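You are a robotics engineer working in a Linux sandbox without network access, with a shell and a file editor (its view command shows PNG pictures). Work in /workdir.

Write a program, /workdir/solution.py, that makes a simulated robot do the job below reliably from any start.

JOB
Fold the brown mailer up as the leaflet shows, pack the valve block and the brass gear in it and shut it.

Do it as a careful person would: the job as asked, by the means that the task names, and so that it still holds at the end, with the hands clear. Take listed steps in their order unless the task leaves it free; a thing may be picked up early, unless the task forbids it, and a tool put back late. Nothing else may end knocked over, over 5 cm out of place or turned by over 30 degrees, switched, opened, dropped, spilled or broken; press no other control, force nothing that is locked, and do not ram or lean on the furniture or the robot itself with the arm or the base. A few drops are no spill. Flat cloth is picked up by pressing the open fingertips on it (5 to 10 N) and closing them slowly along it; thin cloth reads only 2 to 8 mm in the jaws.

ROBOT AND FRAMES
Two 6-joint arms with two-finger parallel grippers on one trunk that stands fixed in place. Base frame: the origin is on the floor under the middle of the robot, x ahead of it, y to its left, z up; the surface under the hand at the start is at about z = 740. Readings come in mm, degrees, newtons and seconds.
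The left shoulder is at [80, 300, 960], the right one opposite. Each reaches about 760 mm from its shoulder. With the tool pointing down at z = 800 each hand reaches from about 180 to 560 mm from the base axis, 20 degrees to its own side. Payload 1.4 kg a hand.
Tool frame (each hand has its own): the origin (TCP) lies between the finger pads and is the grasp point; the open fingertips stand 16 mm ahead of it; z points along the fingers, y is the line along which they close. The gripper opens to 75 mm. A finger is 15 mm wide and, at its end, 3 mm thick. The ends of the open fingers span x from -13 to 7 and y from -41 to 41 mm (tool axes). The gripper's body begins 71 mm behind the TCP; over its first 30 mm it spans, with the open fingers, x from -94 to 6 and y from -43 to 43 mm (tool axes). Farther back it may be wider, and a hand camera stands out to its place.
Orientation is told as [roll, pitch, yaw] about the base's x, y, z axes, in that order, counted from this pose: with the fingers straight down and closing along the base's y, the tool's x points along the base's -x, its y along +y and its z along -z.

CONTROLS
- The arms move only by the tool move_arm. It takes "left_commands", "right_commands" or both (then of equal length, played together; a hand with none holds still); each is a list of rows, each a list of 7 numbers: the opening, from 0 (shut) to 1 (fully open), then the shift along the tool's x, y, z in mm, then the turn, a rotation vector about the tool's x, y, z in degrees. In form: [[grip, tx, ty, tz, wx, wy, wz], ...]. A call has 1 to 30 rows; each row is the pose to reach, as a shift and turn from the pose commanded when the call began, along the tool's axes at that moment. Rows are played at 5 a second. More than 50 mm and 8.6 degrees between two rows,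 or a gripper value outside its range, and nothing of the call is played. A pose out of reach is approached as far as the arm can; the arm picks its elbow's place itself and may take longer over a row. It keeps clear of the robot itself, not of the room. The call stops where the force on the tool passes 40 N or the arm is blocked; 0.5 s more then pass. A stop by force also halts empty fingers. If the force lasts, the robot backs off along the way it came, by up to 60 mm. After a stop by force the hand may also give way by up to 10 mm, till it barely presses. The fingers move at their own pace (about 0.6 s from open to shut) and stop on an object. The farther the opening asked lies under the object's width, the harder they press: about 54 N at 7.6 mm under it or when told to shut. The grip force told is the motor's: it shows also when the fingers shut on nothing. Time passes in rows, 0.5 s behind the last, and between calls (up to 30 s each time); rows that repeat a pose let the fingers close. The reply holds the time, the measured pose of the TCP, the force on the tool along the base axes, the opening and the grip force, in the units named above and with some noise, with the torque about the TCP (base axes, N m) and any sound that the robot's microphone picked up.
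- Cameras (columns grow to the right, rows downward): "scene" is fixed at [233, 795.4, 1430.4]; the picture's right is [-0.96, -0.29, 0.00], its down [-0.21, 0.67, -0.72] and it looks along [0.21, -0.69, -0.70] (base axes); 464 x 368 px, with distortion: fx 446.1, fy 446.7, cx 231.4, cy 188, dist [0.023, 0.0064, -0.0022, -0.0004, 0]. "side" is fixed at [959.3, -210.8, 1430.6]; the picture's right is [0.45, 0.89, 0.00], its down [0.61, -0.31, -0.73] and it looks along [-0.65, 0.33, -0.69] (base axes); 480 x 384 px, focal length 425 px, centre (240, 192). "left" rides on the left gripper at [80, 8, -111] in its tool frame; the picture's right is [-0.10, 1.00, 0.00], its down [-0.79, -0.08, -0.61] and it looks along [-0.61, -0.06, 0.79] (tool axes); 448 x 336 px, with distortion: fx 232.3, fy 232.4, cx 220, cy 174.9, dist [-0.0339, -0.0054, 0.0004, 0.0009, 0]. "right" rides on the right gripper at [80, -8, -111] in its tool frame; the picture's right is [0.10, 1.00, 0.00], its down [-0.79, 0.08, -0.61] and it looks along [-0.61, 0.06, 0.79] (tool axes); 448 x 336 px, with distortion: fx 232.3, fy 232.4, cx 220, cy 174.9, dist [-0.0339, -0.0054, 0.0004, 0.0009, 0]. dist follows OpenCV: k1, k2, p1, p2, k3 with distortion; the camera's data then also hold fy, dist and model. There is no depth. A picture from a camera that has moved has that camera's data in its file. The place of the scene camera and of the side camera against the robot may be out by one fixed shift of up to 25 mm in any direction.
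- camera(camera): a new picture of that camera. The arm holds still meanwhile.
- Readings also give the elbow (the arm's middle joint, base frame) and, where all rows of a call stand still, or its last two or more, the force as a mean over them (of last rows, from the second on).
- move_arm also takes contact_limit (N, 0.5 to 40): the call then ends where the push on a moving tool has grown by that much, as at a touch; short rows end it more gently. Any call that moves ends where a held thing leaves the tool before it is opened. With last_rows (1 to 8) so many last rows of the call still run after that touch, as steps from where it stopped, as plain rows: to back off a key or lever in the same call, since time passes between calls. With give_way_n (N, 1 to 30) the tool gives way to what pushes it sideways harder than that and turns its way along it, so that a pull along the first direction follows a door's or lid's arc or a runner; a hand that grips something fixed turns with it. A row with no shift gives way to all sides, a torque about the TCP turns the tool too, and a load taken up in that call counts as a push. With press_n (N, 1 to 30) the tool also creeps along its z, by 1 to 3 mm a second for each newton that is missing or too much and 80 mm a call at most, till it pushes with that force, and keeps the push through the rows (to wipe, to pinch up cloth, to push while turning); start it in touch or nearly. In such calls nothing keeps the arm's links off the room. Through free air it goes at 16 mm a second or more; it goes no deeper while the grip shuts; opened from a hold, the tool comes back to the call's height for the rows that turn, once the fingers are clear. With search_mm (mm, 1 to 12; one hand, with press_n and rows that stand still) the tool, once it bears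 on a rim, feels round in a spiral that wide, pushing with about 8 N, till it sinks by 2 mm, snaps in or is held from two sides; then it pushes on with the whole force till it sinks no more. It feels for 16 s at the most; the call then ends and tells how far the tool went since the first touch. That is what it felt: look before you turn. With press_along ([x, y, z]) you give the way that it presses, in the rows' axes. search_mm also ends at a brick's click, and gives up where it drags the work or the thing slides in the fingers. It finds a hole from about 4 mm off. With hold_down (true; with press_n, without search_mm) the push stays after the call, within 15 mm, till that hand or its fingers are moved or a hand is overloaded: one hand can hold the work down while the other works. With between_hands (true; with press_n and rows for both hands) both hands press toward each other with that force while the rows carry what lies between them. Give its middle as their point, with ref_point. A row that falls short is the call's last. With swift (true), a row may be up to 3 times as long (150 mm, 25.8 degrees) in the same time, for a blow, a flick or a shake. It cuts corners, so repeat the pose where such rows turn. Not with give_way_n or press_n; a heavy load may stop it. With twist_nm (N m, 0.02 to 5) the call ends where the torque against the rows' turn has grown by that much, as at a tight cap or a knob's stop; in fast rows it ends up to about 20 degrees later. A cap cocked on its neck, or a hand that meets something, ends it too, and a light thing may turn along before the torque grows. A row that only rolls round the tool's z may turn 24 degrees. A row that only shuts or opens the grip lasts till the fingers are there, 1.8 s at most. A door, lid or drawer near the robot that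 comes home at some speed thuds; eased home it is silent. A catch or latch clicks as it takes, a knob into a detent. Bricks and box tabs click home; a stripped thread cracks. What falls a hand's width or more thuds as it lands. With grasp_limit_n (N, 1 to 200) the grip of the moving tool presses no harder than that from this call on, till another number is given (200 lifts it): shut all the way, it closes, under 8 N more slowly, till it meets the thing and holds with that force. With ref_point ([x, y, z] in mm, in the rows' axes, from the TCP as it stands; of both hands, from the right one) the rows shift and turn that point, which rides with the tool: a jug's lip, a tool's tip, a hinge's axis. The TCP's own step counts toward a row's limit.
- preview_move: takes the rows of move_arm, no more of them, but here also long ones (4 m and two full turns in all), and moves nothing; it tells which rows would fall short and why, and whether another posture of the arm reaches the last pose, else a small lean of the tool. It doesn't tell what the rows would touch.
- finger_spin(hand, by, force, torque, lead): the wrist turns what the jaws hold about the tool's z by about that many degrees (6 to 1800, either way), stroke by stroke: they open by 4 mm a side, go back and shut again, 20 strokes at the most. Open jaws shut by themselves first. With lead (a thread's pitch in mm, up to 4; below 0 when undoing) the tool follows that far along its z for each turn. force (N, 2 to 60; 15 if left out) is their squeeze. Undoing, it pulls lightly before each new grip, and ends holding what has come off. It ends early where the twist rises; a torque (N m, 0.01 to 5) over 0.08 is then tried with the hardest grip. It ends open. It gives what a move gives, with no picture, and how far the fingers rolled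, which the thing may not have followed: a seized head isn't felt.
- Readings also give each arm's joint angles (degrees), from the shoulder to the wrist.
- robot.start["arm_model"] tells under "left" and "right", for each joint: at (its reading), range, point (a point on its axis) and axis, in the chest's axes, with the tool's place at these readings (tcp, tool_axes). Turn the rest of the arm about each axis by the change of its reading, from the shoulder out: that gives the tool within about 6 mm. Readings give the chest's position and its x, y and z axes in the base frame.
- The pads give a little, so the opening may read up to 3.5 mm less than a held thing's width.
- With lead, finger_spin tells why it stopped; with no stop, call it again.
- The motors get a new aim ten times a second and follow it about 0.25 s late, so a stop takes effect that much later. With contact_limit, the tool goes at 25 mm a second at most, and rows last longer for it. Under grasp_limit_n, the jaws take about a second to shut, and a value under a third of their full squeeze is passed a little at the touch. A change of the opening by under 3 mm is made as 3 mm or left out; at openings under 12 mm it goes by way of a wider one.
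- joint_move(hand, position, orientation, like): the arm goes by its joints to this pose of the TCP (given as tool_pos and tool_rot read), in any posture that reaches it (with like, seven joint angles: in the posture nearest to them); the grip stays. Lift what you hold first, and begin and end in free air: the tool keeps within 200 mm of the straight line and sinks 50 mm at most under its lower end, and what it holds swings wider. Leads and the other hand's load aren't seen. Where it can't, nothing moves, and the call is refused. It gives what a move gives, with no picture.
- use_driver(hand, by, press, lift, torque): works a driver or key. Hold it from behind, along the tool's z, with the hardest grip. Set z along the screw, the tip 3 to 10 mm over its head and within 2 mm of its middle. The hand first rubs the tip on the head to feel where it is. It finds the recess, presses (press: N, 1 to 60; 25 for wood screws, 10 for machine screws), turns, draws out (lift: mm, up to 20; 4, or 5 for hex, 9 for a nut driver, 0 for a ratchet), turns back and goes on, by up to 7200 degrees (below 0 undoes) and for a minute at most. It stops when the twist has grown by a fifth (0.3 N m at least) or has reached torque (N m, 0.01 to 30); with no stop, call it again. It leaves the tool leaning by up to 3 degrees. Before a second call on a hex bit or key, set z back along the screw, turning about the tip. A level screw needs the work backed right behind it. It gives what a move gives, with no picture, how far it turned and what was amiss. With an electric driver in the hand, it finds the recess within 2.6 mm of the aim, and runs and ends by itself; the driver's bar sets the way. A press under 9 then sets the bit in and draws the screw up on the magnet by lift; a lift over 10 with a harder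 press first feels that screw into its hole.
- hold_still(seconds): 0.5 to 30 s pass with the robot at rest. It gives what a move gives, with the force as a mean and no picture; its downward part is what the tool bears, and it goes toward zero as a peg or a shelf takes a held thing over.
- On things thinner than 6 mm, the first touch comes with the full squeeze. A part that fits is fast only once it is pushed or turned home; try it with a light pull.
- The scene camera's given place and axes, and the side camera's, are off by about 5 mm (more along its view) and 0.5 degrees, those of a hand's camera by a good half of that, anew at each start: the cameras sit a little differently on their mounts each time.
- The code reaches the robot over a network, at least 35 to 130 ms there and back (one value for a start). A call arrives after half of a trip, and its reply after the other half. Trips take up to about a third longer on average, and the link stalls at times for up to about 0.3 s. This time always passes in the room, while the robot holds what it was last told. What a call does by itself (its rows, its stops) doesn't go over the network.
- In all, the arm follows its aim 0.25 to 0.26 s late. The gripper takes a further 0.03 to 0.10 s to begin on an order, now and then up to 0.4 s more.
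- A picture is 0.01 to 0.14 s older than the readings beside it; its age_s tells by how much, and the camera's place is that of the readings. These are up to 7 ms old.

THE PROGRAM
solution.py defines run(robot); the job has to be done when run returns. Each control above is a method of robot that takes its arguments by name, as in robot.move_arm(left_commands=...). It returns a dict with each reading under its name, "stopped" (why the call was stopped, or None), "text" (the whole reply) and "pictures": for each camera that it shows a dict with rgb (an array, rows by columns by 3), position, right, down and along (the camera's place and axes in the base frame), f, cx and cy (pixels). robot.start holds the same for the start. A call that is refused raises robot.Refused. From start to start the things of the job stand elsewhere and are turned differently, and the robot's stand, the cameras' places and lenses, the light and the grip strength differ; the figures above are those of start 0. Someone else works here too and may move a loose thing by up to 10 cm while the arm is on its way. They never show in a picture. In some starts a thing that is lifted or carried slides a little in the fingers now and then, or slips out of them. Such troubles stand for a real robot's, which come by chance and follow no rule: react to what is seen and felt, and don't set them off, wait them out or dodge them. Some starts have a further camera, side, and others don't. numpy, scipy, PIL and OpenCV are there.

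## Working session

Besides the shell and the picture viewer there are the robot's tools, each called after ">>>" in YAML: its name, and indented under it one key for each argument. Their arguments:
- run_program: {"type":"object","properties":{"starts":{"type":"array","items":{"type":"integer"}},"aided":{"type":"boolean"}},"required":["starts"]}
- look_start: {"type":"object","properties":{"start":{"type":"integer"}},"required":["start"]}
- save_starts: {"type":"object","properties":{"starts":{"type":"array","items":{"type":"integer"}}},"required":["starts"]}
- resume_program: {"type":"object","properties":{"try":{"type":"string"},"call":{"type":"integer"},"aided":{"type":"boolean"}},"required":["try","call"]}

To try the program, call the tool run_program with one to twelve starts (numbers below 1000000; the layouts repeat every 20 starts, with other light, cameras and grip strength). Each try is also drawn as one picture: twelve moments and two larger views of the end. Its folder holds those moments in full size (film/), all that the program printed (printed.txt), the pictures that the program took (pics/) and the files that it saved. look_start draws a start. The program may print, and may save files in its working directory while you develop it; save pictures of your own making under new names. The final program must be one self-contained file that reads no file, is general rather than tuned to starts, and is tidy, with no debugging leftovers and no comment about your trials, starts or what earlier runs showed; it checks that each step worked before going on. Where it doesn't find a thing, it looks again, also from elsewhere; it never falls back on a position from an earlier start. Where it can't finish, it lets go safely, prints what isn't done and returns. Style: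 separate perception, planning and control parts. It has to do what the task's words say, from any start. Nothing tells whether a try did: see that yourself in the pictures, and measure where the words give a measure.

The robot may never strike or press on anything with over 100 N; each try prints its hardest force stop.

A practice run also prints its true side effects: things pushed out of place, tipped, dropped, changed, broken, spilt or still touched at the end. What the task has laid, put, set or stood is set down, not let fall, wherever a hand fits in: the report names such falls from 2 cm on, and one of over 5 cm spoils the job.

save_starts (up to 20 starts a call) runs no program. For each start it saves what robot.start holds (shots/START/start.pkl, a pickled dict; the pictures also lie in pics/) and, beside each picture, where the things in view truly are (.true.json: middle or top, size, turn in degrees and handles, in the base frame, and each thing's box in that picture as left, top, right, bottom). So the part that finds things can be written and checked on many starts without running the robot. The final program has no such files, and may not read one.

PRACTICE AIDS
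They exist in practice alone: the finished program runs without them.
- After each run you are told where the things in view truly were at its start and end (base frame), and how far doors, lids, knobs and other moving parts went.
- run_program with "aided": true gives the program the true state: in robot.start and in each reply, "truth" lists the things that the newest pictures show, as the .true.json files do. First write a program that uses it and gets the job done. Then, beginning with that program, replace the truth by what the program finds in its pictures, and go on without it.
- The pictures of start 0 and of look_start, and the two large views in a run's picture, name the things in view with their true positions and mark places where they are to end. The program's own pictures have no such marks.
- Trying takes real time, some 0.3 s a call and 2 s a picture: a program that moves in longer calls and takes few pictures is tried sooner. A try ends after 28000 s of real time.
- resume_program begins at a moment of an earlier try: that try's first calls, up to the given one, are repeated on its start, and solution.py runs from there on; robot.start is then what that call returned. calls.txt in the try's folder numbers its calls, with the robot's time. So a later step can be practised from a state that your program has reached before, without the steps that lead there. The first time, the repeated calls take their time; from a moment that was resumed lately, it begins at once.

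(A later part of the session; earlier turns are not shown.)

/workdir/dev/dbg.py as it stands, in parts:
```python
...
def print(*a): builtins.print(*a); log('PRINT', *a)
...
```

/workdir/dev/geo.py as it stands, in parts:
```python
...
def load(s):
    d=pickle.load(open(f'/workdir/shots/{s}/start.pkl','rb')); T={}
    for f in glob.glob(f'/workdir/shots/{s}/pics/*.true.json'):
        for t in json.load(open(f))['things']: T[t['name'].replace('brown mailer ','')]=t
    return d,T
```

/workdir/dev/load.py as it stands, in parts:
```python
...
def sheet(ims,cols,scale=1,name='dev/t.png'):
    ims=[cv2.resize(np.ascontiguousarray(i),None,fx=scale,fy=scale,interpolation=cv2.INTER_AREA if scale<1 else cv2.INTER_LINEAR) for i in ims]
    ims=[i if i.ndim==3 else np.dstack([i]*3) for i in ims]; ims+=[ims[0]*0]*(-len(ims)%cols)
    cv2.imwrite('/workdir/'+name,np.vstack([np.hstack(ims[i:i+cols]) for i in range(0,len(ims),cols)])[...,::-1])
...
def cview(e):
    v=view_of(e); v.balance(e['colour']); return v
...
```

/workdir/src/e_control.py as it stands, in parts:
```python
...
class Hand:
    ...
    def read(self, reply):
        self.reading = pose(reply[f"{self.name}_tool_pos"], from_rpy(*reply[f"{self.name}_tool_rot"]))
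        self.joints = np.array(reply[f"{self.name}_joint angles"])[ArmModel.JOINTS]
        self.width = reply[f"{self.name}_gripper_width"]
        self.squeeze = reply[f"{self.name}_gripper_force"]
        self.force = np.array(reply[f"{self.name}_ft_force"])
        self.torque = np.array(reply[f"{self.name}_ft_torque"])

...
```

```bash
cd /workdir && cat src/c_perception.py
```

```text
# ======================================================================
# Perception
# ======================================================================


CARD_COLOUR = np.array([0.12, 0.25])  # logarithms of red over green and of green over blue


class View:
    """A picture, where its camera stood, and which of its pixels the robot hides."""

    def __init__(self, picture, hand, joints):
        self.hand, self.joints = hand, joints
        self.rgb = picture["rgb"]
        axes = np.c_[picture["right"], picture["down"], picture["along"]]
        self.reported = self.pose = pose(picture["position"], nearest_rotation(axes))
        self.focal = np.array([picture["f"], picture.get("fy", picture["f"])])
        self.centre = np.array([picture["cx"], picture["cy"]])
        self.dist = np.array(picture.get("dist", np.zeros(5)), float)
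        logs = np.log(self.rgb.astype(np.float32) + 6)
        self.light, self.colour = logs.mean(2), -np.diff(logs, axis=2)
        self.hidden = np.zeros(self.light.shape, np.uint8)
        self.balance(CARD_COLOUR)

    def balance(self, card):
        """Takes out the camera's colour cast, given how it shows the card."""
        self.tint = self.colour - np.float32(card)
        self.cardness = np.clip(1 - np.linalg.norm(self.tint, axis=2) / 0.15, -1, 1)

    def project(self, points, at=None):
        """Pixels and depths of points of the base frame."""
        local = apply(inverse(self.pose if at is None else at), points)
        depth = local[..., 2]
        x, y = np.moveaxis(local[..., :2] / np.maximum(depth, 1.0)[..., None], -1, 0)
        k1, k2, p1, p2, k3 = self.dist
        r = np.minimum(x * x + y * y, 2.5)
        gain = 1 + r * (k1 + r * (k2 + r * k3))
        bent = np.stack([x * gain + 2 * p1 * x * y + p2 * (r + 2 * x * x),
                         y * gain + 2 * p2 * x * y + p1 * (r + 2 * y * y)], -1)
        return bent * self.focal + self.centre, depth

    def on_level(self, pixels, height):
        """The points at a height that these pixels show; NaN where they look too high."""
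        lens = np.array([[self.focal[0], 0, self.centre[0]], [0, self.focal[1], self.centre[1]], [0, 0, 1]])
        flat = cv2.undistortPoints(np.reshape(pixels, (-1, 1, 2)).astype(float), lens, self.dist)[:, 0]
        rays = unit(np.c_[flat, np.ones(len(flat))] @ self.pose[:3, :3].T)
        return self.pose[:3, 3] + rays * (height - self.pose[2, 3]) / np.where(rays[:, 2:] < -0.2, rays[:, 2:], np.nan)

    def hide(self, parts, margin):
        """Marks the pixels that these convex bodies cover."""
        covered = np.zeros_like(self.hidden)
        for part in parts:
            pixels, depth = self.project(part)
            if (depth > 5).sum() >= 3:
                hull = cv2.convexHull(np.clip(pixels[depth > 5], -3000, 3000).astype(np.int32))
                cv2.fillConvexPoly(covered, hull, 1)
        self.hidden |= cv2.dilate(covered, np.ones((2 * margin + 1,) * 2, np.uint8))

    def sample(self, image, pixels):
        """Values of an image at pixels, and whether these can be seen."""
        maps = np.clip(pixels, -99, 9999).astype(np.float32).reshape(-1, pixels.shape[-2], 2)
        values = cv2.remap(image, maps, None, cv2.INTER_LINEAR, borderMode=cv2.BORDER_REPLICATE)
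        seen = cv2.remap(self.hidden, maps, None, cv2.INTER_NEAREST, borderValue=1) == 0
        return values.reshape(pixels.shape[:-1] + image.shape[2:]), seen.reshape(pixels.shape[:-1])


EDGE_STEP = 4.0


def _edge_samples():
    """Points along the panels' borders: panel, point and outward direction in the flat blank."""
    panels, points, outward = [], [], []
    for index, outline in enumerate(OUTLINES.values()):
        following = np.roll(outline, -1, 0)
        normal = np.sign(np.cross(outline, following).sum(0)[2]) * Z
        for a, b in zip(outline, following):
            count = int(np.linalg.norm(b - a) // EDGE_STEP)
            panels += [index] * count
            points += [a + (b - a) * (k + 0.5) / count for k in range(count)]
            outward += [np.cross(unit(b - a), normal)] * count
    return np.array(panels), np.array(points), np.array(outward)


def _panel_map():
    """The flat blank at a pixel to the mm: each panel's number, counted from one."""
    labels = np.zeros((2 * MAP_MIDDLE,) * 2, np.uint8)
    for index, outline in enumerate(OUTLINES.values()):
        cv2.fillPoly(labels, [np.round(outline[:, 1::-1] + MAP_MIDDLE).astype(np.int32)], index + 1)
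    return labels


def panel_at(points):
    """The number of the panel at points of the flat blank, or -1."""
    cells = np.clip(points[..., :2] + MAP_MIDDLE + 0.5, 0, 2 * MAP_MIDDLE - 1).astype(int)
    return PANEL_MAP[cells[..., 0], cells[..., 1]].astype(int) - 1


CUT_EDGE = 0.9  # how far to either side of its middle the card's cut edge shows
MAP_MIDDLE = 300
PANEL_MAP = _panel_map()
EDGE_PANEL, EDGE_POINT, EDGE_OUTWARD = _edge_samples()
ON_RIM_OF_BLANK = np.all([panel_at(EDGE_POINT + reach * EDGE_OUTWARD) < 0 for reach in (2, 5, 8)], 0)


def first_hits(poses, origin, rays):
    """Which panel each ray meets first (-1: none), and after how many mm."""
    rots, places = poses[:, :3, :3], poses[:, :3, 3]
    origins, rays = (origin - places)[:, None] @ rots, rays @ rots
    lengths = (CARD / 2 - origins[..., 2]) / np.where(np.abs(rays[..., 2]) < 1e-6, 1e-6, rays[..., 2])
    met = panel_at(origins + lengths[..., None] * rays) == np.arange(len(poses))[:, None]
    lengths = np.where(met & (lengths > 0), lengths, np.inf)
    return np.where(met.any(0), lengths.argmin(0), -1), lengths.min(0)


def edge_points(poses):
    """The points along the panels' borders, in the base frame."""
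    return np.einsum("nij,nj->ni", poses[EDGE_PANEL, :3, :3], EDGE_POINT) + poses[EDGE_PANEL, :3, 3]


def find_steps(view, image, pixels, normals, reach, either_way=False):
    """How far along each normal the image drops most steeply, and by how much (0 where that is not seen)."""
    steps = np.arange(-reach - 3, reach + 3.01, 0.5)
    line = pixels[:, None] + steps[:, None] * normals[:, None]
    across = normals[:, None, ::-1] * (1, -1)
    profiles, seen = view.sample(image, np.array([line + k * across for k in (-1.5, 0, 1.5)]))
    kernel = np.array([1, 1, 0.7, 0, -0.7, -1, -1]) / 2.7 if either_way else np.array([1, 1, 1, 1, 0.7, 0, -0.7, -1, -1, -1, -1]) / 4.7
    drop = cv2.filter2D(profiles.mean(0), -1, kernel[None])
    drop = np.abs(drop) if either_way else drop
    drop[cv2.erode(seen[1].astype(np.uint8), np.ones((1, 11), np.uint8)) == 0] = 0
    best = np.clip(np.argmax(drop * np.exp(-0.35 * (steps / reach) ** 2) * (np.abs(steps) <= reach), 1), 1, len(steps) - 2)
    before, peak, after = (drop[np.arange(len(best)), best + k] for k in (-1, 0, 1))
    offsets = steps[best] + 0.5 * np.clip(0.5 * (before - after) / np.minimum(before - 2 * peak + after, -1e-9), -1, 1)
    return offsets, peak * ((before > 0) & (after > 0) & (peak > 0.97 * np.maximum(before, after)) & (np.abs(steps[best]) <= reach))


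class Edges:
    """The borders of the mailer's panels that a view should show; free ones stand against the background."""

    def __init__(self, view, poses):
        rots, eye = poses[EDGE_PANEL, :3, :3], view.pose[:3, 3]
        points, faces = edge_points(poses), rots[:, :, 2]
        outward = np.einsum("nij,nj->ni", rots, EDGE_OUTWARD)
        distance, along = np.linalg.norm(points - eye, axis=1), np.cross(faces, outward)
        across = unit(np.cross(points - eye, along))
        across *= np.sign((across * outward).sum(1))[:, None]
        border = points + CUT_EDGE * across * np.abs((across * faces).sum(1))[:, None]
        (pixels, ahead, aside), depth = view.project(border + np.array([0 * along, along, across]))
        index = np.flatnonzero((depth[0] > 30) & view.sample(view.light, pixels)[1])
        probes = np.array([points - outward, points + 5 * across])[:, index]
        (_, behind), (to_point, to_behind) = (a.reshape(2, -1) for a in first_hits(poses, eye, unit(probes.reshape(-1, 3) - eye)))
        gap = to_behind - distance[index]
        even = (gap < 8) & (np.abs((poses[behind, :3, 2] * faces[index]).sum(1)) > cos(20))
        shown = (to_point > distance[index] - 4) & (gap > -10) & ~even
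        self.view, self.index, self.free = view, index[shown], behind[shown] < 0
        self.pixels, tangents = pixels[self.index], (ahead - pixels)[self.index]
        self.length = EDGE_STEP * np.linalg.norm(tangents, axis=1)
        self.normals = unit(tangents)[:, ::-1] * (1, -1)
        self.normals *= np.sign(((aside - pixels)[self.index] * self.normals).sum(1))[:, None]

    def steps(self, reach):
        """How many pixels outward the picture shows each border, and how clearly (0 to 1)."""
        in_colour, colour = find_steps(self.view, self.view.cardness, self.pixels, self.normals, reach)
        in_light, light = find_steps(self.view, self.view.light, self.pixels, self.normals, reach, either_way=True)
        return np.where(self.free, in_colour, in_light), np.clip(np.where(self.free, colour / 0.7, light / 0.08) - 0.3, 0, 1)


CELL = 4.0
GROUND = np.stack(np.meshgrid(np.arange(-200, 900, CELL), np.arange(-650, 650, CELL), [TABLE], indexing="ij"), -1)[:, :, 0]


def mosaic(views, layer):
    """One layer of the pictures, laid out on the table's plane, and where any picture shows it."""
    total, weights = 0, np.zeros(GROUND.shape[:2] + (1,))
    for view in views:
        pixels, depth = view.project(GROUND)
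        values, seen = view.sample(getattr(view, layer), pixels)
        steepness = unit(view.pose[:3, 3] - GROUND)[..., 2]
        weight = (seen * (depth > 30) * (steepness > 0.25) * steepness ** 4)[..., None]
        total, weights = total + weight * values.reshape(*weight.shape[:2], -1), weights + weight
    return (total / (weights + 1e-9)).astype(np.float32), weights[..., 0] > 0


def find_blank(views):
    """The frame of the flat blank, roughly, and how well its shape fits there (1 at best)."""
    ground = mosaic(views, "cardness")[0][..., 0]
    half = int(340 / CELL)
    around = np.stack(np.meshgrid(*[np.arange(-half, half + 1) * CELL] * 2, [0], indexing="ij"), -1)[:, :, 0]
    best = (-1, None)
    for yaw in range(-180, 180, 3):
        inside = (panel_at(around @ turn(Z, yaw)) >= 0).astype(np.float32)
        ring = cv2.dilate(inside, np.ones((15, 15), np.uint8)) - inside
        _, fit, _, (column, row) = cv2.minMaxLoc(cv2.matchTemplate(ground, inside / inside.sum() - ring / ring.sum(), cv2.TM_CCORR))
        if fit > best[0]:
            best = fit, on_table(*GROUND[row + half, column + half, :2], yaw, TABLE)
    return best[1], best[0] / 2


def card_colour(views, frame):
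    """The colour in which these pictures show the middle of the flat blank."""
    spots = apply(frame, [(u, v, CARD) for u in range(-80, 220, 12) for v in range(-60, 61, 12)])
    samples = [view.sample(view.colour, view.project(spots)[0]) for view in views]
    colours = np.vstack([values[seen] for values, seen in samples])
    return np.median(colours, 0) if len(colours) else CARD_COLOUR


class Table:
    """Where the table's top is free, as the pictures around the flat blank show it."""

    def __init__(self, views, frame):
        tint, seen = mosaic(views, "tint")
        card = (panel_at(apply(inverse(frame), GROUND)) >= 0).astype(np.uint8)
        ring = cv2.dilate(card, np.ones((21, 21), np.uint8)) > cv2.dilate(card, np.ones((7, 7), np.uint8))
        self.tint = np.median(tint[ring & seen], 0)
        self.top = cv2.medianBlur((self.shows_top(tint, 0.06) & seen).astype(np.uint8), 5)
        x, y = GROUND[:, 0, 0], GROUND[0, :, 1]
        middle = np.searchsorted(x, frame[0, 3])
        self.near = float(np.median(x[middle - np.argmin(self.top[middle::-1, np.abs(y) < 400], 0)])) + CELL
        far = x[middle + np.argmin(self.top[middle:, np.abs(y) < 150], 0)] - CELL / 2
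        self.far = float(max(np.percentile(far, 25), GROUND[card > 0, 0].max()))
        wide = self.top[(x > self.near + 20) & (x < self.far - 20)].mean(0) > 0.3
        self.sides = float(y[wide].min()), float(y[wide].max())

    def shows_top(self, tint, tolerance):
        """Whether tints are those of the table, of the card or of a blend of both."""
        share = np.clip(tint @ self.tint / (self.tint @ self.tint), -0.1, 1.1)
        return np.linalg.norm(tint - share[..., None] * self.tint, axis=-1) < tolerance

    def bears(self, point, margin):
        return point[0] > self.near + margin and self.sides[0] + margin < point[1] < self.sides[1] - margin


def _overlap(view, item, frame, hull):
    """Shared over joint area of a blob's hull and the item's silhouette."""
    shape = cv2.convexHull(view.project(apply(frame, item.corners))[0].astype(np.float32))
    shared = cv2.intersectConvexConvex(shape, hull)[0]
    return shared / (cv2.contourArea(shape) + cv2.contourArea(hull) - shared)


def find_item(view, item, table):
    """The item's frame, or None, and how well its shape fits there (1 at best)."""
    coloured = (cv2.GaussianBlur(view.tint, (0, 0), 0.7) @ np.float32(item.hue) > 1) & (view.hidden == 0)
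    glaring = (view.rgb[..., :2].min(2) > 240) & (view.cardness < 0.3) & (view.hidden == 0)
    count, labels = cv2.connectedComponents(cv2.morphologyEx((coloured | glaring).astype(np.uint8), cv2.MORPH_CLOSE, np.ones((3, 3))))
    best = None, 0.0
    for label in np.flatnonzero(np.bincount(labels[coloured], minlength=count)[1:] > 25) + 1:
        blob = (labels == label).astype(np.uint8)
        hull = cv2.convexHull(cv2.findNonZero(blob)).astype(np.float32)
        spots = view.on_level(hull, TABLE + ITEM_HEIGHT / 2)
        if not np.isfinite(spots).all() or np.ptp(spots, axis=0).max() > 4 * item.radius or cv2.contourArea(hull) < 20:
            continue
        around = (cv2.dilate(blob, np.ones((15, 15))) > cv2.dilate(blob, np.ones((7, 7)))) & (view.hidden == 0)
        m = cv2.moments(spots[:, :2].astype(np.float32))
        start = np.array([m["m10"] / m["m00"], m["m01"] / m["m00"], np.degrees(np.arctan2(2 * m["mu11"], m["mu20"] - m["mu02"])) / 2])
        if table.shows_top(view.tint[around], 0.1).sum() <= 0.6 * around.sum() or not table.bears(start, 5):
            continue
        fit = minimize(lambda x: -_overlap(view, item, on_table(*x, TABLE), hull), start, method="Nelder-Mead",
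                       options=dict(initial_simplex=start + np.vstack([np.zeros(3), 3 * np.eye(3)]), xatol=0.3, fatol=0.005))
        if -fit.fun > best[1]:
            best = on_table(*fit.x, TABLE), -fit.fun
    return best


class Sighting:
    """The pose of a hand's camera against the flat blank, fitted to the blank's outline."""

    def __init__(self, view, frame):
        self.view = view
        points = apply(frame, EDGE_POINT[ON_RIM_OF_BLANK])
        outward = EDGE_OUTWARD[ON_RIM_OF_BLANK] @ frame[:3, :3].T
        camera = view.pose
        for reach in (40, 30, 20, 12, 8, 5, 4, 4):
            pixels, depth = view.project(points, camera)
            along = unit(view.project(points + np.cross(Z, outward), camera)[0] - pixels)
            normals = along[:, ::-1] * (1, -1)
            normals *= np.sign(((view.project(points + outward, camera)[0] - pixels) * normals).sum(1))[:, None]
            thickness = np.abs(((view.project(points + Z * CUT_EDGE, camera)[0] - pixels) * normals).sum(1))
            offsets, heights = find_steps(view, view.cardness, pixels, normals, reach)
            found = (heights > 0.6) & (depth > 30)
            targets = pixels + normals * (offsets - thickness)[:, None]

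            def misses(x):
                moved = view.project(points[found], camera @ small_motion(x))[0]
                return ((moved - targets[found]) * normals[found]).sum(1)

            for _ in range(4):
                miss = misses(np.zeros(6))
                jac = np.array([(misses(0.01 * e) - miss) / 0.01 for e in np.eye(6)]).T
                weighted = jac.T / (1 + (6 * miss / reach) ** 2)
                information = weighted @ jac + np.diag([1, 1, 1, 10, 10, 10]) * reach ** 2 / 500
                camera = camera @ small_motion(-np.linalg.solve(information, weighted @ miss))
        self.camera = inverse(frame) @ camera
        self.support = int((np.abs(miss) < 1).sum())
        self.good = self.support > 70 and self.support > 0.7 * len(miss)
        spread = np.linalg.inv(information) + np.diag([0.5, 0.5, 0.5, 0.15, 0.15, 0.15]) ** 2
        self.weight = np.linalg.cholesky(np.linalg.inv(spread)).T


def calibrate(calibrations, frame, sightings):
    """Both arms' calibrations and the blank's frame that agree best with the sightings, and those that agree."""
    size = len(Calibration.USUAL)
    known = {}

    def calibration(x, hand):
        errors = x[size * HANDS.index(hand):][:size]
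        key = hand, errors.tobytes()
        if key not in known:
            fitted = Calibration(calibrations[hand].model, errors.copy())
            known[key] = fitted, {s: fitted.camera(s.view.joints, s.view.reported) for s in sightings if s.view.hand == hand}
        return known[key]

    def misses(x):
        cameras, lying = {**calibration(x, "left")[1], **calibration(x, "right")[1]}, on_table(*x[-3:], TABLE)
        return np.array([s.weight @ motion_vector(inverse(lying @ s.camera) @ cameras[s]) for s in sightings])

    usual = np.r_[Calibration.USUAL, Calibration.USUAL, frame[:2, 3], yaw_of(frame)]
    spread = np.r_[Calibration.SPREAD, Calibration.SPREAD, 100, 100, 100]
    x, trust = usual, np.ones(len(sightings))
    for tolerance in (12, 6, 4, 4):
        x = least_squares(lambda x: np.r_[(misses(x) * trust[:, None]).ravel(), (x - usual) / spread], x, x_scale=spread, max_nfev=3).x
        trust = 1 / np.hypot(1, (np.linalg.norm(misses(x), axis=1) / tolerance) ** 2)
    return ({hand: calibration(x, hand)[0] for hand in HANDS}, on_table(*x[-3:], TABLE),
            [s for s, share in zip(sightings, trust) if share > 0.5])


class Tracker:
    """Fits the mailer's place and crease angles to pictures."""

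    def __init__(self, views):
        self.views = views

    def cover(self, poses):
        """Pixels of card less pixels of anything else, within the silhouette."""
        corners = np.vstack([apply(m, outline) for m, outline in zip(poses, OUTLINES.values())])
        ends, total = np.cumsum([len(outline) for outline in OUTLINES.values()]), 0.0
        for view in self.views:
            shape = np.zeros_like(view.hidden)
            for polygon in np.split(np.clip(view.project(corners)[0] * 8, -3e4, 3e4).astype(np.int32), ends[:-1]):
                cv2.fillPoly(shape, [polygon], 1, shift=3)
            total += view.cardness[shape > view.hidden].sum()
        return float(total)

    def evidence(self, poses):
        """For each panel, the pixels of border that should show, and how many of these do."""
        due, shown = np.zeros((2, len(poses)))
        for view in self.views:
            edges = Edges(view, poses)
            if len(edges.index):
                due += np.bincount(EDGE_PANEL[edges.index], edges.length, len(poses))
                shown += np.bincount(EDGE_PANEL[edges.index], edges.length * edges.steps(1.5)[1], len(poses))
        return due, shown

    def score(self, mailer):
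        poses = mailer.stacked()
        due, shown = self.evidence(poses)
        return 0.12 * self.cover(poses) + shown.sum() - 0.45 * due.sum()

    def shifted(self, mailer, steps):
        """Climbs to the place nearby where the silhouette fits best."""
        best = self.cover(mailer.stacked())
        for step in steps:
            for _ in range(10):
                trials = [mailer.moved(step * sign * axis * (1, 1, 0.4)) for axis in np.eye(3) for sign in (1, -1)]
                covers = [self.cover(trial.stacked()) for trial in trials]
                if max(covers) <= best:
                    break
                best, mailer = max(covers), trials[int(np.argmax(covers))]
        return mailer

    def scanned(self, mailer, crease):
        """The mailer with that angle of one crease which fits best."""
        angles = np.r_[mailer.angles[crease], np.arange(-64 if "ear" in crease else -8, 136, 4)]
        return max((mailer.folded({crease: angle}) for angle in angles),
                   key=lambda trial: self.score(trial) - 0.1 * abs(trial.angles[crease] - mailer.angles[crease]))

    def refined(self, mailer, spread):
        """Least squares on the panels' borders; spread tells how far each crease may give."""
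        stiffness, moved = 1 / np.r_[20, 20, 10, [spread[name] for name in CREASES]] ** 2, 0
        for reach in (6, 4, 3, 2.5, 2.5):
            poses = mailer.stacked()
            points = edge_points(poses)
            nudged = np.array([edge_points(mailer.moved(0.1 * change).stacked()) for change in np.eye(len(stiffness))])
            information, pull = np.diag(stiffness), -stiffness * moved
            for view in self.views:
                edges = Edges(view, poses)
                if len(edges.index):
                    offsets, clarity = edges.steps(reach)
                    jac = ((view.project(nudged[:, edges.index])[0] - view.project(points[edges.index])[0]) * edges.normals).sum(2) / 0.1
                    weights = clarity ** 2 * np.where(edges.free, 1, 0.5) * edges.length / (1 + (3 * offsets / reach) ** 2) / 10
                    information, pull = information + (jac * weights) @ jac.T, pull + (jac * weights) @ offsets
            change = np.linalg.solve(information, pull)
            mailer, moved = mailer.moved(change), moved + change
        return mailer

    def fit(self, guesses, loose, spread):
        """The best fit from several guesses; the loose creases may stand at any angle."""
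        fits = []
        for mailer in guesses:
            mailer = self.shifted(mailer, (12, 4))
            for _ in range(2):
                for crease in loose:
                    mailer = self.scanned(mailer, crease)
                mailer = self.refined(mailer, {**spread, **dict.fromkeys(loose, 20)})
            fits.append(mailer)
        return max(fits, key=self.score)

    def agreement(self, mailer):
        """The share of the mailer's borders that shows where it should."""
        due, shown = self.evidence(mailer.stacked())
        return shown.sum() / (due.sum() + 100)
```

```bash
cd /workdir && cat dev/dbg.py dev/xT.py dev/xU.py dev/load.py; cat dev/lay.py
```

```text
# ---------------------------------------------------------------- development helpers
import pickle, base64, time, traceback, builtins, io, sys, types
np.set_printoptions(precision=1, suppress=True, linewidth=200)
AB = {'front wall': 'front', 'back wall': 'back', 'lid': 'lid', 'tuck flap': 'tuck'}
for _h in HANDS:
    AB.update({f'{_h} front ear': f'{_h} front ear', f'{_h} back ear': f'{_h} back ear', f'{_h} outer wall': f'{_h} outer',
               f'{_h} wall top': f'{_h} rim', f'{_h} inner wall': f'{_h} inner', f'{_h} lid wing': f'{_h} wing'})
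def short(n): return ''.join(x[0] for x in n.split()) if ' ' in n else n[0].upper()
TEXT, CASES, ITEMLOG = [], [], []
TRUTH, FIRST, LAST, STATES = False, 0, 99, {}
def log(*a): TEXT.append(' '.join(map(str, a)))
def print(*a): builtins.print(*a); log('PRINT', *a)
def site(k=1):
    st = [f'{f.name}:{f.lineno}' for f in traceback.extract_stack() if f.name not in ('move', 'travel', '<module>', 'call', 'diff', '_play', '_traced', 'follow', 'run', 'site', 'post', 'carry', '<listcomp>', '<genexpr>', '<lambda>')]
    return '>'.join(st[-k:])
class Spy:
    seen = None; body = None
    def diff(s, name, r):
        f = s.fine(); now = dict(x=f[0, 3], y=f[1, 3], yaw=yaw_of(f), tilt=s.T['brown mailer']['tilt'], **{short(k): v for k, v in s.angles().items()})
        for k in ('valve block', 'brass gear', 'leaflet'):
            if k in s.T: now.update({short(k) + a: v for a, v in zip('xyz', s.T[k].get('centre', ()))})
        if s.seen is None: s.seen = now
        ch = {k: v for k, v in now.items() if abs(v - s.seen.get(k, 0)) > (1.5 if k in ('x', 'y', 'yaw') else 2.5)}
        F = [np.linalg.norm(r[f'{h}_ft_force']) for h in HANDS]
        if ch or max(F) > 15:
            log(f'  ~{s.n} {site()} F={F[0]:.0f},{F[1]:.0f} w={r["left_gripper_width"]:.0f},{r["right_gripper_width"]:.0f}', ' '.join(f'{k}={v:.0f}' for k, v in ch.items())); s.seen = {**s.seen, **ch}
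    def __init__(s, robot, n=0):
        s.r = robot; s.start = robot.start; s.Refused = robot.Refused; s.n = n; s.T = {}; s.fresh = set(); s.last = dict(robot.start); s.take(robot.start)
    def take(s, r):
        s.last.update(r)
        for t in r.get('truth', []): s.T[t['name'].replace('brown mailer ', '')] = t
        if 'truth' in r: s.fresh = {AB.get(t['name'].replace('brown mailer ', '')) for t in r['truth']}
    def __getattr__(s, name):
        def call(**kw):
            r = getattr(s.r, name)(**kw); s.n += 1; s.take(r)
            extra = {k: v for k, v in r.items() if not k.startswith(('left_', 'right_', 'chest', 'truth', 'pict', 'text', 'time', 'stopped', 'taken', 'left joints', 'right joints'))}
            if extra or r.get('stopped'): log(f'  #{s.n} EXTRA {site(2)}', str(extra)[:200], r.get('stopped'))
            if 'brown mailer' in s.T and 'left_ft_force' in r: s.diff(name, r)
            return r
        return call
    def frame(s):
        m = s.T['brown mailer']; return on_table(*m['centre'][:2], m['yaw'] + 90, TABLE)
    def fine(s):
        A, B = [(0, 0)], [s.T['brown mailer']['centre'][:2]]
        for k, p in (('front wall', (-56.5, 0)), ('back wall', (56.5, 0)), ('left outer wall', (0, 98.2)), ('right outer wall', (0, -98.2))):
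            if k in s.T and np.linalg.norm(apply(s.frame(), (*p, 0))[:2] - s.T[k]['pivot'][:2]) < 4: A.append(p); B.append(s.T[k]['pivot'][:2])
        if len(A) < 3: return s.frame()
        a, b = np.array(A) @ (1, 1j), np.array(B) @ (1, 1j); r = ((b - b.mean()) * (a - a.mean()).conj()).sum(); r /= abs(r); c = b.mean() - r * a.mean()
        return on_table(c.real, c.imag, np.degrees(np.angle(r)), TABLE)
    def boxed(s): return s.angles().get('right inner', 0) > 80 and s.angles().get('right outer', 0) > 85
    def angles(s): return {v: s.T[k]['now'] for k, v in AB.items() if k in s.T}
    def state(s):
        m = s.T.get('brown mailer')
        if not m: return ''
        f = s.fine()
        return f"{f[0,3]:.1f} {f[1,3]:.1f} y{yaw_of(f):.1f} t{m['tilt']} " + ' '.join(f"{short(k)}={v:.0f}{'' if k in s.fresh else '?'}" for k, v in s.angles().items() if abs(v) >= 1.5 and not (s.boxed() and k not in ('lid', 'tuck') and 87 < v < 92.5))
def sh(job, h, tag=''):
    body, frame = job.body, job.mailer.frame; H = body[h]; tip = H.aim.point; I = inverse(frame); r = lambda v: ' '.join(f'{x:.1f}' for x in v)
    log(f"#{body.robot.n} {tag} {h[0]} tip={r(apply(I @ H.pose, tip))} err={r(apply(I @ H.pose, tip) - apply(I @ H.aim.pose, tip))} P={r(H.push(tip) @ frame[:3, :3])} |F|={np.linalg.norm(H.force):.0f} w={H.width:.0f}/{H.squeeze:.0f} | {body.robot.state()}")
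def _module():
    m = types.ModuleType('sol'); m.__dict__.update(globals()); sys.modules['sol'] = m
    for v in list(globals().values()):
        if isinstance(v, (type, types.FunctionType)) and v.__module__ == __name__: v.__module__ = 'sol'
def save(name, job):
    _module(); spy, views = job.body.robot, job.views; job.body.robot, job.views = None, []
    pickle.dump(dict(job=job, n=spy.n, T=spy.T, time=spy.last['time']), open(f'{name}.pkl', 'wb')); job.body.robot, job.views = spy, views
def restore(robot):
    class U(pickle.Unpickler):
        def find_class(s, m, n): return globals()[n] if m == 'sol' else super().find_class(m, n)
    d = U(io.BytesIO(base64.b64decode(STATE))).load(); spy = Spy(robot, d['n']); spy.T = {**d['T'], **spy.T}; job = d['job']; job.body.robot = spy
    for H in job.body.hands.values(): H.read(robot.start)
    known = [v for v in globals().values() if isinstance(v, Hold)]
    job.holds = {h: (next((k for k in known if np.allclose(k.way.pose, by.way.pose)), by) if isinstance(by, Hold) else by, w) for h, (by, w) in job.holds.items()}
    return job
_png = lambda a: cv2.imencode('.png', a)[1]
_init = View.__init__
def _view_init(view, picture, *a):
    _init(view, picture, *a); view.picture = {k: v for k, v in picture.items() if k != 'rgb'}
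View.__init__ = _view_init
def packed(job, view):
    return dict(hand=view.hand, joints=view.joints, pose=view.pose, hidden=_png(view.hidden), picture={**view.picture, 'rgb': _png(view.rgb)}, colour=job.body[view.hand].card_colour)
def truth(job):
    spy = job.body.robot; spy.camera(camera='scene'); job.body.wait()
    return Mailer(spy.fine(), spy.angles())
_recognise = Job.recognise
def _logged(job, guesses, loose, spread):
    t = time.process_time(); seen, agreement = _recognise(job, guesses, loose, spread); t = time.process_time() - t
    true, spy = truth(job), job.body.robot
    off = ' '.join(f'{short(k)}:{seen.angles[k]:.0f}/{true.angles[k]:.0f}' for k in CREASES if abs(seen.angles[k] - true.angles[k]) > 4)
    log(f'#{spy.n} t={spy.last["time"]:.0f} SEE{len(CASES)}', spy.state(), '| err', motion_vector(inverse(true.frame) @ seen.frame)[[0, 1, 5]], off, f'a={agreement:.2f} {t:.0f}s')
    CASES.append(dict(n=spy.n, step=job.step, views=[packed(job, v) for v in job.views], guesses=[(g.frame, g.angles) for g in guesses], loose=loose, spread=spread,
                      frame=true.frame, angles=true.angles, tilt=spy.T['brown mailer']['tilt'], items={k: spy.T.get(k) for k in ('valve block', 'brass gear')}, table=vars(job.body.table)))
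    return (true, 1.0) if TRUTH else (seen, agreement)
Job.recognise = _logged
_sight = Job.best_sight
def _logged_sight(job, item, views):
    frame, fit = _sight(job, item, views); spy = job.body.robot; t = spy.T.get(item.name)
    log(f'#{spy.n} SIGHT {site(2).split('>')[0]} {item.name} views={len(views)} fit={fit:.2f}', None if frame is None else np.r_[frame[:2, 3], yaw_of(frame)], t and (t['centre'], t['yaw']))
    if len(views) == 1: ITEMLOG.append(dict(n=spy.n, item=item.name, view=packed(job, views[0]), true=t, table=vars(job.body.table)))
    return frame, fit
Job.best_sight = _logged_sight
_peek = Job.look_into_box
def _logged_peek(job, hand):
    view = _peek(job, hand); spy = job.body.robot; job.body.wait()
    ITEMLOG.append(dict(n=spy.n, item='box', view=packed(job, view), true={k: spy.T.get(k) for k in ('valve block', 'brass gear')}, frame=spy.fine(), angles=spy.angles(), table=vars(job.body.table)))
    return view
Job.look_into_box = _logged_peek
TRACE, JOB = [], []
_play0 = Body._play
def _traced(body, rows, **o):
    aims = rows[-1]
    try: _play0(body, rows, **o)
    finally:
        frame = JOB[0].mailer.frame if JOB and JOB[0].mailer else np.eye(4); I = inverse(frame); r = lambda v: ','.join(f'{x:.0f}' for x in v); q = lambda v: ','.join(f'{x:.1f}' for x in v)
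        TRACE.append(f'{body.robot.n} {site()} ' + ' | '.join(f"{h[0]} at={r(apply(I @ w.pose, w.point))} err={q(apply(I @ body[h].pose, w.point) - apply(I @ w.pose, w.point))} ff={r(w.force @ frame[:3, :3])} P={r(body[h].push(w.point) @ frame[:3, :3])} F={np.linalg.norm(body[h].force):.0f} w={body[h].width:.0f}" for h, w in aims.items()))
        if TEXT and TEXT[-1].startswith(f'  ~{body.robot.n} '): TRACE[-1] += ' >> ' + ' '.join(TEXT[-1].split()[4:])
Body._play = _traced
def go(job, first, last):
    JOB[:] = [job]
    spy = job.body.robot
    for k, (name, step) in list(enumerate(job.steps()))[first:last + 1]:
        job.step = k
        if k: save(f's{k}', job)
        log(f'=== {k} {name} call {spy.n} t={spy.last["time"]:.0f}'); step()
        if k == 0:
            true = truth(job); log('survey err', motion_vector(inverse(true.frame) @ job.mailer.frame)[[0, 1, 5]], job.body.table.near, job.body.table.far, job.body.table.sides)
    save(f's{k + 1}', job); log(f'=== {k + 1} END call {spy.n} t={spy.last["time"]:.0f}')
def main(robot):
    job = restore(robot) if FIRST else Job(Body(Spy(robot)))
    try:
        if FIRST: job.step = FIRST; job.views = job.look_from([h for h in HANDS if h not in job.holds], LOOKOUTS) if FIRST in (1, 10, 11) else []
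        go(job, FIRST, LAST); job.free_hands()
    except (Unfinished, Trouble) as t:
        print('STOPPED', job.step, t); job.back_off()
    truth(job); print(job.body.robot.state())
def run(robot):
    try: main(robot)
    except Exception: print(traceback.format_exc()[-700:])
    finally:
        pickle.dump(CASES, open('cases.pkl', 'wb')); pickle.dump(ITEMLOG, open('items.pkl', 'wb')); open('trace.txt', 'w').write('\n'.join(TRACE) + '\n'); open('log.txt', 'w').write('\n'.join(TEXT) + '\n')
TRUTH = True
TRUTH = False
exec(open('/workdir/dev/chk.py').read())
def entries(run): return pickle.load(open(f'/workdir/runs/{run}/views.pkl','rb'))
def view_of(e):
    v=View({**e['picture'],'rgb':cv2.imdecode(e['picture']['rgb'],1)},e['hand'],e['joints']); v.pose=e['pose']; v.hidden=cv2.imdecode(e['hidden'],0); return v
def sheet(ims,cols,scale=1,name='dev/t.png'):
    ims=[cv2.resize(np.ascontiguousarray(i),None,fx=scale,fy=scale,interpolation=cv2.INTER_AREA if scale<1 else cv2.INTER_LINEAR) for i in ims]
    ims=[i if i.ndim==3 else np.dstack([i]*3) for i in ims]; ims+=[ims[0]*0]*(-len(ims)%cols)
    cv2.imwrite('/workdir/'+name,np.vstack([np.hstack(ims[i:i+cols]) for i in range(0,len(ims),cols)])[...,::-1])
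RUNS=[f'078_start{k}' for k in (0,3,7,9,11,12,13,16,18,19)]

class _U(pickle.Unpickler):
    def find_class(s, m, n): return globals()[n] if m == 'sol' else super().find_class(m, n)
def state(run,k): return _U(open(f'/workdir/runs/{run}/s{k}.pkl','rb')).load()
def cases(run): return pickle.load(open(f'/workdir/runs/{run}/cases.pkl','rb'))
def cview(e):
    v=view_of(e); v.balance(e['colour']); return v
def table_of(d):
    t=Table.__new__(Table); vars(t).update(d); return t
LAY={}
for r in "0 344,93,-69|412,461|374,-187; 1 341,-38,-72|483,294|524,-240; 2 318,-28,-102|434,268|431,-402; 3 256,134,-90|368,377|369,-213; 4 257,134,-85|409,345|310,-195; 5 380,133,-96|459,413|537,-122; 6 320,-43,-105|473,177|479,-339; 7 358,-96,-86|484,236|585,-321; 8 285,58,-87|407,328|493,-237; 9 295,-116,-63|427,144|444,-345; 10 377,-39,-95|492,306|624,-239; 11 317,17,-108|514,364|395,-353; 12 424,66,-86|588,263|579,-185; 13 271,70,-63|439,318|524,-304; 14 300,126,-103|460,272|510,-121; 15 385,164,-119|617,371|583,-223; 16 248,-48,-125|316,233|354,-356; 17 379,4,-98|484,325|558,-288; 18 430,82,-82|481,479|488,-265; 19 403,180,-122|593,418|548,-106".split('; '):
    k,r=r.split(); m,b,g=[[float(v) for v in p.split(',')] for p in r.split('|')]; LAY[int(k)]=(on_table(m[0],m[1],m[2]+90,TABLE),b,g)
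```

```bash
cd /workdir && grep -v '^  ~' runs/084_start17/log.txt | cut -c1-260
```

```text
=== 0 finding the mailer call 0 t=0
survey err [-0.2 -0.2 -0.1] 224.0 686.0 (-566.0, 630.0)
=== 1 making room call 43 t=69
#43 SIGHT search:1706 valve block views=20 fit=0.97 [483.7 326.3 -74.8] ([484.0, 325.0, 748.0], -75.0)
#45 SIGHT approach:1725 valve block views=1 fit=0.96 [482.4 324.7 -75. ] ([484.0, 325.0, 748.0], -75.0)
#48 SIGHT reach_for:1740 valve block views=1 fit=0.97 [483.4 324.4 -75. ] ([484.0, 325.0, 748.0], -75.0)
#55 SIGHT search:1706 valve block views=0 fit=0.00 None ([430.0, 395.0, 748.0], 0.0)
#62 SIGHT search:1706 valve block views=4 fit=0.93 [429.8 396.3   0.2] ([430.0, 395.0, 748.0], 0.0)
#62 SIGHT search:1706 brass gear views=20 fit=0.77 [ 562.6 -290.2    5.2] ([558.0, -288.0, 748.0], 89.0)
#64 SIGHT approach:1725 brass gear views=1 fit=0.86 [ 561.1 -289.4   26.5] ([558.0, -288.0, 748.0], 89.0)
#67 SIGHT reach_for:1740 brass gear views=1 fit=0.90 [ 558.8 -286.9   24.4] ([558.0, -288.0, 748.0], 89.0)
#74 SIGHT search:1706 brass gear views=0 fit=0.00 None ([427.0, -395.0, 748.0], 74.0)
#81 SIGHT search:1706 brass gear views=4 fit=0.80 [ 429.9 -396.7   64.3] ([427.0, -395.0, 748.0], 74.0)
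=== 2 back wall call 81 t=120
#94 t=144 SEE0 337.1 -3.3 y0.0 t0  | err [-1.1  0.3 -0. ]  a=0.66 1s
#109 t=179 SEE1 339.8 0.8 y0.0 t0 lbe=27 | err [-0.4  1.3 -0.2]  a=0.62 3s
#122 t=211 SEE2 341.2 1.0 y-1.1 t0 B=23 lbe=27 | err [-0.5  1.9  0.2]  a=0.59 3s
#135 t=249 SEE3 341.8 1.2 y-1.1 t0 B=37 lbe=27 | err [-1.4  1.7 -0.1]  a=0.62 4s
=== 3 front wall call 135 t=249
#151 t=277 SEE4 355.6 0.3 y-0.3 t0 B=35? lbe=27 | err [-0.8  0.2  0.2]  a=0.58 1s
#166 t=314 SEE5 354.8 1.4 y-0.1 t0 F=41 B=35 lbe=27 | err [1.  1.9 0.5] L:-4/1 a=0.61 3s
#186 t=355 SEE6 354.6 2.0 y-0.2 t0 F=91 B=35 lfe=-37 lbe=27 rfe=-37 | err [-0.7  1.4  0.1] L:-4/0 a=0.65 8s
=== 4 back wall upright call 186 t=355
#205 t=409 SEE7 353.6 4.0 y0.0 t0 F=91 B=57 lfe=-37 lbe=20? rfe=-37 rr=2 | err [-1.   1.6  0.1]  a=0.62 4s
=== 5 left ears call 205 t=409
#223 t=438 SEE8 365.8 -1.6 y-0.6 t0 F=90? B=56? lfe=-37 lbe=20 rfe=-37 | err [-1.  -0.   0.2]  a=0.58 1s
#237 t=475 SEE9 365.8 -1.6 y-0.6 t0 F=90 B=43 lfe=-37 lbe=83 rfe=-37 | err [-0.6  1.9  0.2] L:5/1 a=0.65 5s
#250 t=509 SEE10 366.2 -1.4 y-0.6 t0 F=80 B=43 lfe=91 lbe=83 rfe=-37 | err [-0.1  2.1  0.5]  a=0.61 6s
=== 6 right ears call 250 t=509
#267 t=552 SEE11 366.4 -1.4 y-0.3 t0 F=80 B=42 lfe=91 lbe=83 rfe=-37 rbe=88 | err [ 0.7 -2.1 -0.5] lbe:87/83 a=0.56 5s
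#280 t=585 SEE12 366.4 -1.6 y-0.3 t0 F=73 B=42 lfe=91 lbe=83 rfe=91 rbe=88 | err [-0.4 -3.1 -0.2] rfe:97/91 rbe:93/88 a=0.58 6s
=== 7 front wall upright call 280 t=585
#291 t=609 SEE13 366.4 -1.6 y-0.3 t0 F=92 B=42 lfe=91 lbe=83 rfe=91 rbe=88 | err [-0.1 -2.7 -0.2]  a=0.58 2s
=== 8 left side call 291 t=609
#309 t=655 SEE14 367.2 -1.6 y-0.6 t0 F=92 B=42 lfe=91 lbe=83 lo=14 lr=5? rfe=91 rbe=88 | err [-0.5  2.7  0.2] rbe:93/88 a=0.67 4s
  #331 EXTRA act:1902>seat_side:1483 {'heard': 'click, click'} None
#345 t=744 SEE15 370.8 -1.8 y-0.4 t0 F=91? B=91? lfe=90 lbe=90 lo=90 lr=91 li=88 lw=-2 rfe=87 rbe=88 | err [ 0.   0.6 -0.1] lbe:83/90 lr:80/91 li:110/88 a=0.61 20s
=== 9 right side call 345 t=744
#360 t=786 SEE16 372.4 4.0 y0.2 t0 F=91 B=90 lfe=90 lbe=90 lo=90 lr=91 li=89 lw=-2 rfe=87 rbe=88 | err [-0.8 -1.2  0.5] lr:87/91 li:84/89 rr:-8/0 a=0.62 6s
#373 t=822 SEE17 372.4 3.2 y0.2 t0 F=91 B=90 lfe=90 lbe=90 lo=90 lr=91 li=89 rfe=87 rbe=88 ro=11? rr=10? | err [-1.2 -0.8  0.2] ro:16/11 rr:2/10 a=0.59 6s
  #383 EXTRA act:1902>seat_side:1480 {'heard': 'click, click'} None
#401 t=898 SEE18 375.6 2.2 y0.3 t0  | err [ 0.2  0.2 -0.1] lbe:83/90 lr:80/90 rfe:77/90 rbe:77/90 rr:69/91 ri:104/89 a=0.60 23s
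=== 10 gear call 401 t=898
#416 t=922 SEE19 368.6 0.0 y0.2 t0  | err [-0.4  1.3 -0.1] lfe:84/90 lbe:82/90 lr:79/90 rr:81/91 ri:94/89 a=0.57 1s
#418 SIGHT approach:1725 brass gear views=1 fit=0.85 [ 429.2 -393.8   26. ] ([427.0, -395.0, 748.0], 74.0)
#421 SIGHT reach_for:1740 brass gear views=1 fit=0.89 [ 426.9 -392.8   24. ] ([427.0, -395.0, 748.0], 74.0)
#449 t=972 SEE20 369.4 0.0 y0.2 t0  | err [-0.9  0.7 -0.1] lfe:82/90 lbe:82/90 lr:80/90 rbe:80/90 rr:85/91 a=0.60 1s
=== 11 valve block call 449 t=972
#451 SIGHT approach:1725 valve block views=1 fit=0.98 [427.7 394.3  -0.4] ([430.0, 395.0, 748.0], 0.0)
#454 SIGHT reach_for:1740 valve block views=1 fit=0.98 [427.4 393.8  -0.4] ([430.0, 395.0, 748.0], 0.0)
#482 t=1021 SEE21 369.4 0.0 y0.2 t0  | err [-0.8  1.  -0.1] lbe:81/90 lr:78/90 li:94/90 rfe:79/90 rr:82/91 ri:93/89 a=0.59 1s
=== 12 left wing call 482 t=1021
#502 t=1067 SEE22 370.6 0.4 y0.3 t0  | err [-0.1  1.9 -0.1] lbe:82/90 lr:81/90 rfe:74/90 rr:78/91 ri:96/89 a=0.57 5s
=== 13 right wing call 502 t=1067
#522 t=1115 SEE23 371.6 0.0 y0.2 t0 L=-2? | err [-0.2  2.3  0. ] lr:77/90 rr:81/91 ri:94/89 a=0.61 6s
=== 14 lid call 522 t=1115
#538 t=1157 SEE24 371.6 0.0 y0.2 t0 L=2? T=53 | err [-0.3  2.4  0.1] lr:77/90 li:94/90 rbe:77/90 rw:87/92 rr:79/91 ri:96/89 a=0.64 10s
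#553 t=1194 SEE25 366.4 0.0 y0.2 t0 L=26 T=82 | err [-0.4  1.9 -0.1] rw:85/92 a=0.59 10s
#573 t=1234 SEE26 357.0 0.4 y3.5 t0 L=91 T=88 | err [-0.4  1.4 -0.5] T:83/88 lfe:83/90 lbe:82/90 a=0.62 8s
=== 15 END call 573 t=1234
PRINT 357.0 0.4 y3.5 t0 L=91 T=88
```

```bash
cd /workdir && sed -n '/=== 2/,$p' runs/084_start13/log.txt | cut -c1-220 | head -70; echo; sed -n '/=== 3/,$p' runs/084_start19/log.txt | cut -c1-220 | head -20
```

```text
=== 2 back wall call 81 t=119
  ~83 slide_blank:1374 F=7,5 w=0,0 x=291 y=11 yaw=3
  ~84 slide_blank:1374 F=2,3 w=0,0 y=8 yaw=2
#95 t=146 SEE0 291.9 7.8 y1.7 t0  | err [-0.6  0.  -0.2]  a=0.68 1s
  ~97 hold:1333 F=3,26 w=0,0 x=293 y=9
  ~98 lift_edge:1387 F=2,25 w=75,0 
  ~99 lift_edge:1388 F=8,25 w=75,0 lbe=38
  ~100 lift_edge:1388 F=8,23 w=75,0 lbe=58
  ~101 lift_edge:1389 F=4,23 w=75,0 lbe=27
  ~102 lift_edge:1390 F=2,23 w=75,0 
  ~103 rest:1320 F=2,23 w=0,0 
  ~104 look_from:1626 F=4,19 w=0,0 y=11
  ~106 look_from:1626 F=0,20 w=0,0 
  ~108 rest:1320 F=3,19 w=0,0 
  ~110 wait:1276 F=3,19 w=0,0 
#110 t=181 SEE1 293.6 11.0 y1.3 t0 lbe=27 | err [-0.6  1.3 -0. ]  a=0.72 3s
  ~111 lift_by_ear_root:1394 F=4,19 w=75,0 
  ~112 lift_by_ear_root:1395 F=12,17 w=75,0 B=33 lbe=53
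  ~113 lift_by_ear_root:1395 F=9,25 w=75,0 B=58
  ~114 lift_by_ear_root:1396 F=2,22 w=75,0 B=23 lbe=43
  ~115 lift_by_ear_root:1397 F=3,23 w=75,0 lbe=27
  ~116 rest:1320 F=2,23 w=0,0 
  ~117 look_from:1626 F=5,22 w=0,0 
  ~119 look_from:1626 F=4,22 w=0,0 
  ~121 rest:1320 F=2,22 w=0,0 
  ~123 wait:1276 F=3,22 w=0,0 
#123 t=213 SEE2 294.2 11.0 y1.1 t0 B=23 lbe=27 | err [-1.3  1.6 -0.4]  a=0.71 3s
  ~124 push_lid:1402 F=4,22 w=0,0 
  ~125 push_lid:1403 F=4,23 w=0,0 B=60 L=8
  ~126 push_lid:1403 F=3,22 w=0,0 B=85
  ~127 push_lid:1404 F=4,19 w=0,0 B=40 L=1
  ~128 push_lid:1405 F=4,19 w=0,0 B=37
  ~129 rest:1320 F=3,19 w=0,0 
  ~130 look_from:1626 F=4,19 w=0,0 
  ~132 look_from:1626 F=4,19 w=0,0 
  ~134 rest:1320 F=3,18 w=0,0 
  ~136 wait:1276 F=3,19 w=0,0 
#136 t=252 SEE3 294.2 11.2 y1.1 t0 B=37 lbe=27 | err [-0.8  1.8 -0.3]  a=0.69 4s
=== 3 front wall call 136 t=252
  ~141 slide_blank:1374 F=5,5 w=0,0 x=339 y=8 yaw=-0 tilt=22
#152 t=281 SEE4 339.4 8.1 y-0.3 t22 B=35? lbe=27 | err [-3.4 -1.3 -0. ] B:14/35 lbe:23/27 a=0.44 1s
#165 t=303 SEE5 339.4 8.1 y-0.3 t22 B=35? lbe=27 | err [-3.7 -1.1 -0. ] B:13/35 a=0.45 1s
#178 t=326 SEE6 339.4 8.1 y-0.3 t22 B=35? lbe=27 | err [-3.6 -0.9 -0. ] B:12/35 a=0.44 1s
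#191 t=347 SEE7 339.4 8.1 y-0.3 t22 B=35? lbe=27 | err [-3.7 -1.4 -0. ] B:12/35 a=0.45 1s
#204 t=369 SEE8 339.4 8.1 y-0.3 t22 B=35? lbe=27 | err [-3.7 -1.2  0. ] B:12/35 a=0.46 1s
#217 t=392 SEE9 339.4 8.1 y-0.3 t22 B=35? lbe=27 | err [-3.2 -1.8 -0. ] B:12/35 a=0.44 1s
PRINT STOPPED 3 sliding the mailer into reach
PRINT 339.4 8.1 y-0.3 t22 B=35? lbe=27

=== 3 front wall call 135 t=254
  ~140 slide_blank:1374 F=2,4 w=0,0 x=390 tilt=35
#151 t=284 SEE5 390.0 10.0 y-0.6 t35 B=35? lbe=28 | err [19.  -1.8  0.1] lbe:23/28 a=0.09 1s
#164 t=306 SEE6 390.0 10.0 y-0.6 t35 B=35? lbe=28 | err [19.2 -1.   0.2]  a=0.09 1s
#177 t=329 SEE7 390.0 10.0 y-0.6 t35 B=35? lbe=28 | err [17.4 -0.4  0.4] B:27/35 lbe:24/28 a=0.09 1s
#190 t=352 SEE8 390.0 10.0 y-0.6 t35 B=35? lbe=28 | err [19.1 -0.1 -0. ] B:31/35 lbe:23/28 a=0.09 1s
#203 t=375 SEE9 390.0 10.0 y-0.6 t35 B=35? lbe=28 | err [18.6 -1.9  0.3] B:30/35 lbe:22/28 a=0.09 1s
#216 t=397 SEE10 390.0 10.0 y-0.6 t35 B=35? lbe=28 | err [19.6 -1.3 -0.2] B:31/35 lbe:22/28 a=0.10 1s
PRINT STOPPED 3 sliding the mailer into reach
PRINT 390.0 10.0 y-0.6 t35 B=35? lbe=28
```

```bash
cd /workdir && cat dev/chk.py | head -40; cat > dev/v1.py <<'E'
exec(open('/workdir/dev/load.py').read())
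E=[e for e in pickle.load(open('/workdir/runs/084_start17/items.pkl','rb')) if e['item']=='box']
sheet([cview(e['view']).rgb for e in E],2)
for e in E: print(e['n'],{k:(v['centre'],v['yaw']) for k,v in e['true'].items()})
E
python3 dev/v1.py
```

```text
import sys,glob,pickle
sys.path.insert(0,'/workdir/dev')
for f in sorted(glob.glob('/workdir/src/[a-z]_*.py')): exec(open(f).read())
from scipy.spatial import ConvexHull
np.set_printoptions(precision=1,suppress=True,linewidth=220)
_st=pickle.load(open('/workdir/shots/17/start.pkl','rb'))
ARMS={h:ArmModel(_st['arm_model'][h],np.array([0,0,960.])) for h in HANDS}
GRID={}
for n,o in OUTLINES.items():
    g=np.stack(np.meshgrid(np.arange(-120,290,2.5),np.arange(-232,233,2.5),[1.5]),-1).reshape(-1,3)
    GRID[n]=np.vstack([g[panel_at(g)==list(OUTLINES).index(n)],o,EDGE_POINT[EDGE_PANEL==list(OUTLINES).index(n)]])
def parts(w):
    return hand_parts(w)+[_cuboid((70,98),(-20,20),(-134,-106)),_cuboid((-20,80),(-12,12),(-128,-112))]
_H={}
def hulls(w):
    w=round(w)
    if w not in _H: _H[w]=[ConvexHull(p).equations for p in parts(w)]
    return _H[w]
def short(n): return ''.join(x[0] for x in n.split()) if ' ' in n else n
def clear(T,w,M,lim=6):
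    out={}
    for n,P in M.panel_poses().items():
        q=apply(inverse(T)@P,GRID[n]); q=q[np.linalg.norm(q-[0,0,-70],axis=1)<175]
        if len(q):
            D=np.array([(q@e[:,:3].T+e[:,3]).max(1).min() for e in hulls(w)])-1.5
            if D.min()<lim: out[short(n)]=f"{D.min():.0f}@{'abcdABCDpyWKS'[D.argmin()]}"
    return out
def report(hand,way,M,tag='',q=None):
    T,w=way[:2]; a=ARMS[hand]; q,e=a.solve(T,q); P=np.vstack([apply(T,p) for p in parts(w)])
    far=apply(inverse(T),P)[:,2]<-20
    m=np.minimum(q-a.range[:,0],a.range[:,1]-q)
    pts=a.chain(q)[1]; low=P[P[:,2]<870]
    print(f"{tag:>8} miss={e:.0f} q={q.round().astype(int)} marg={m.min():.0f}(j{m.argmin()}) low={P[far,2].min()-740:.0f} xmin={low[:,0].min(initial=999):.0f} xmax={P[:,0].max():.0f}",' '.join(f'{k}:{v}' for k,v in clear(T,w,M).items()))
    return q
def apart(a,b):
    """least gap between two hands (ways in the base frame)"""
    from scipy.spatial import Delaunay
    best=(999,)
    for x,y in ((a,b),(b,a)):
        for i,p in enumerate(parts(x.opening)):
435 {'valve block': ([430.0, 395.0, 748.0], 0.0), 'brass gear': ([379.0, -31.0, 751.0], 58.0)}
440 {'valve block': ([430.0, 395.0, 748.0], 0.0), 'brass gear': ([379.0, -31.0, 751.0], 58.0)}
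468 {'valve block': ([369.0, 33.0, 751.0], 0.0), 'brass gear': ([379.0, -31.0, 751.0], 58.0)}
473 {'valve block': ([369.0, 33.0, 751.0], 0.0), 'brass gear': ([379.0, -31.0, 751.0], 58.0)}
```

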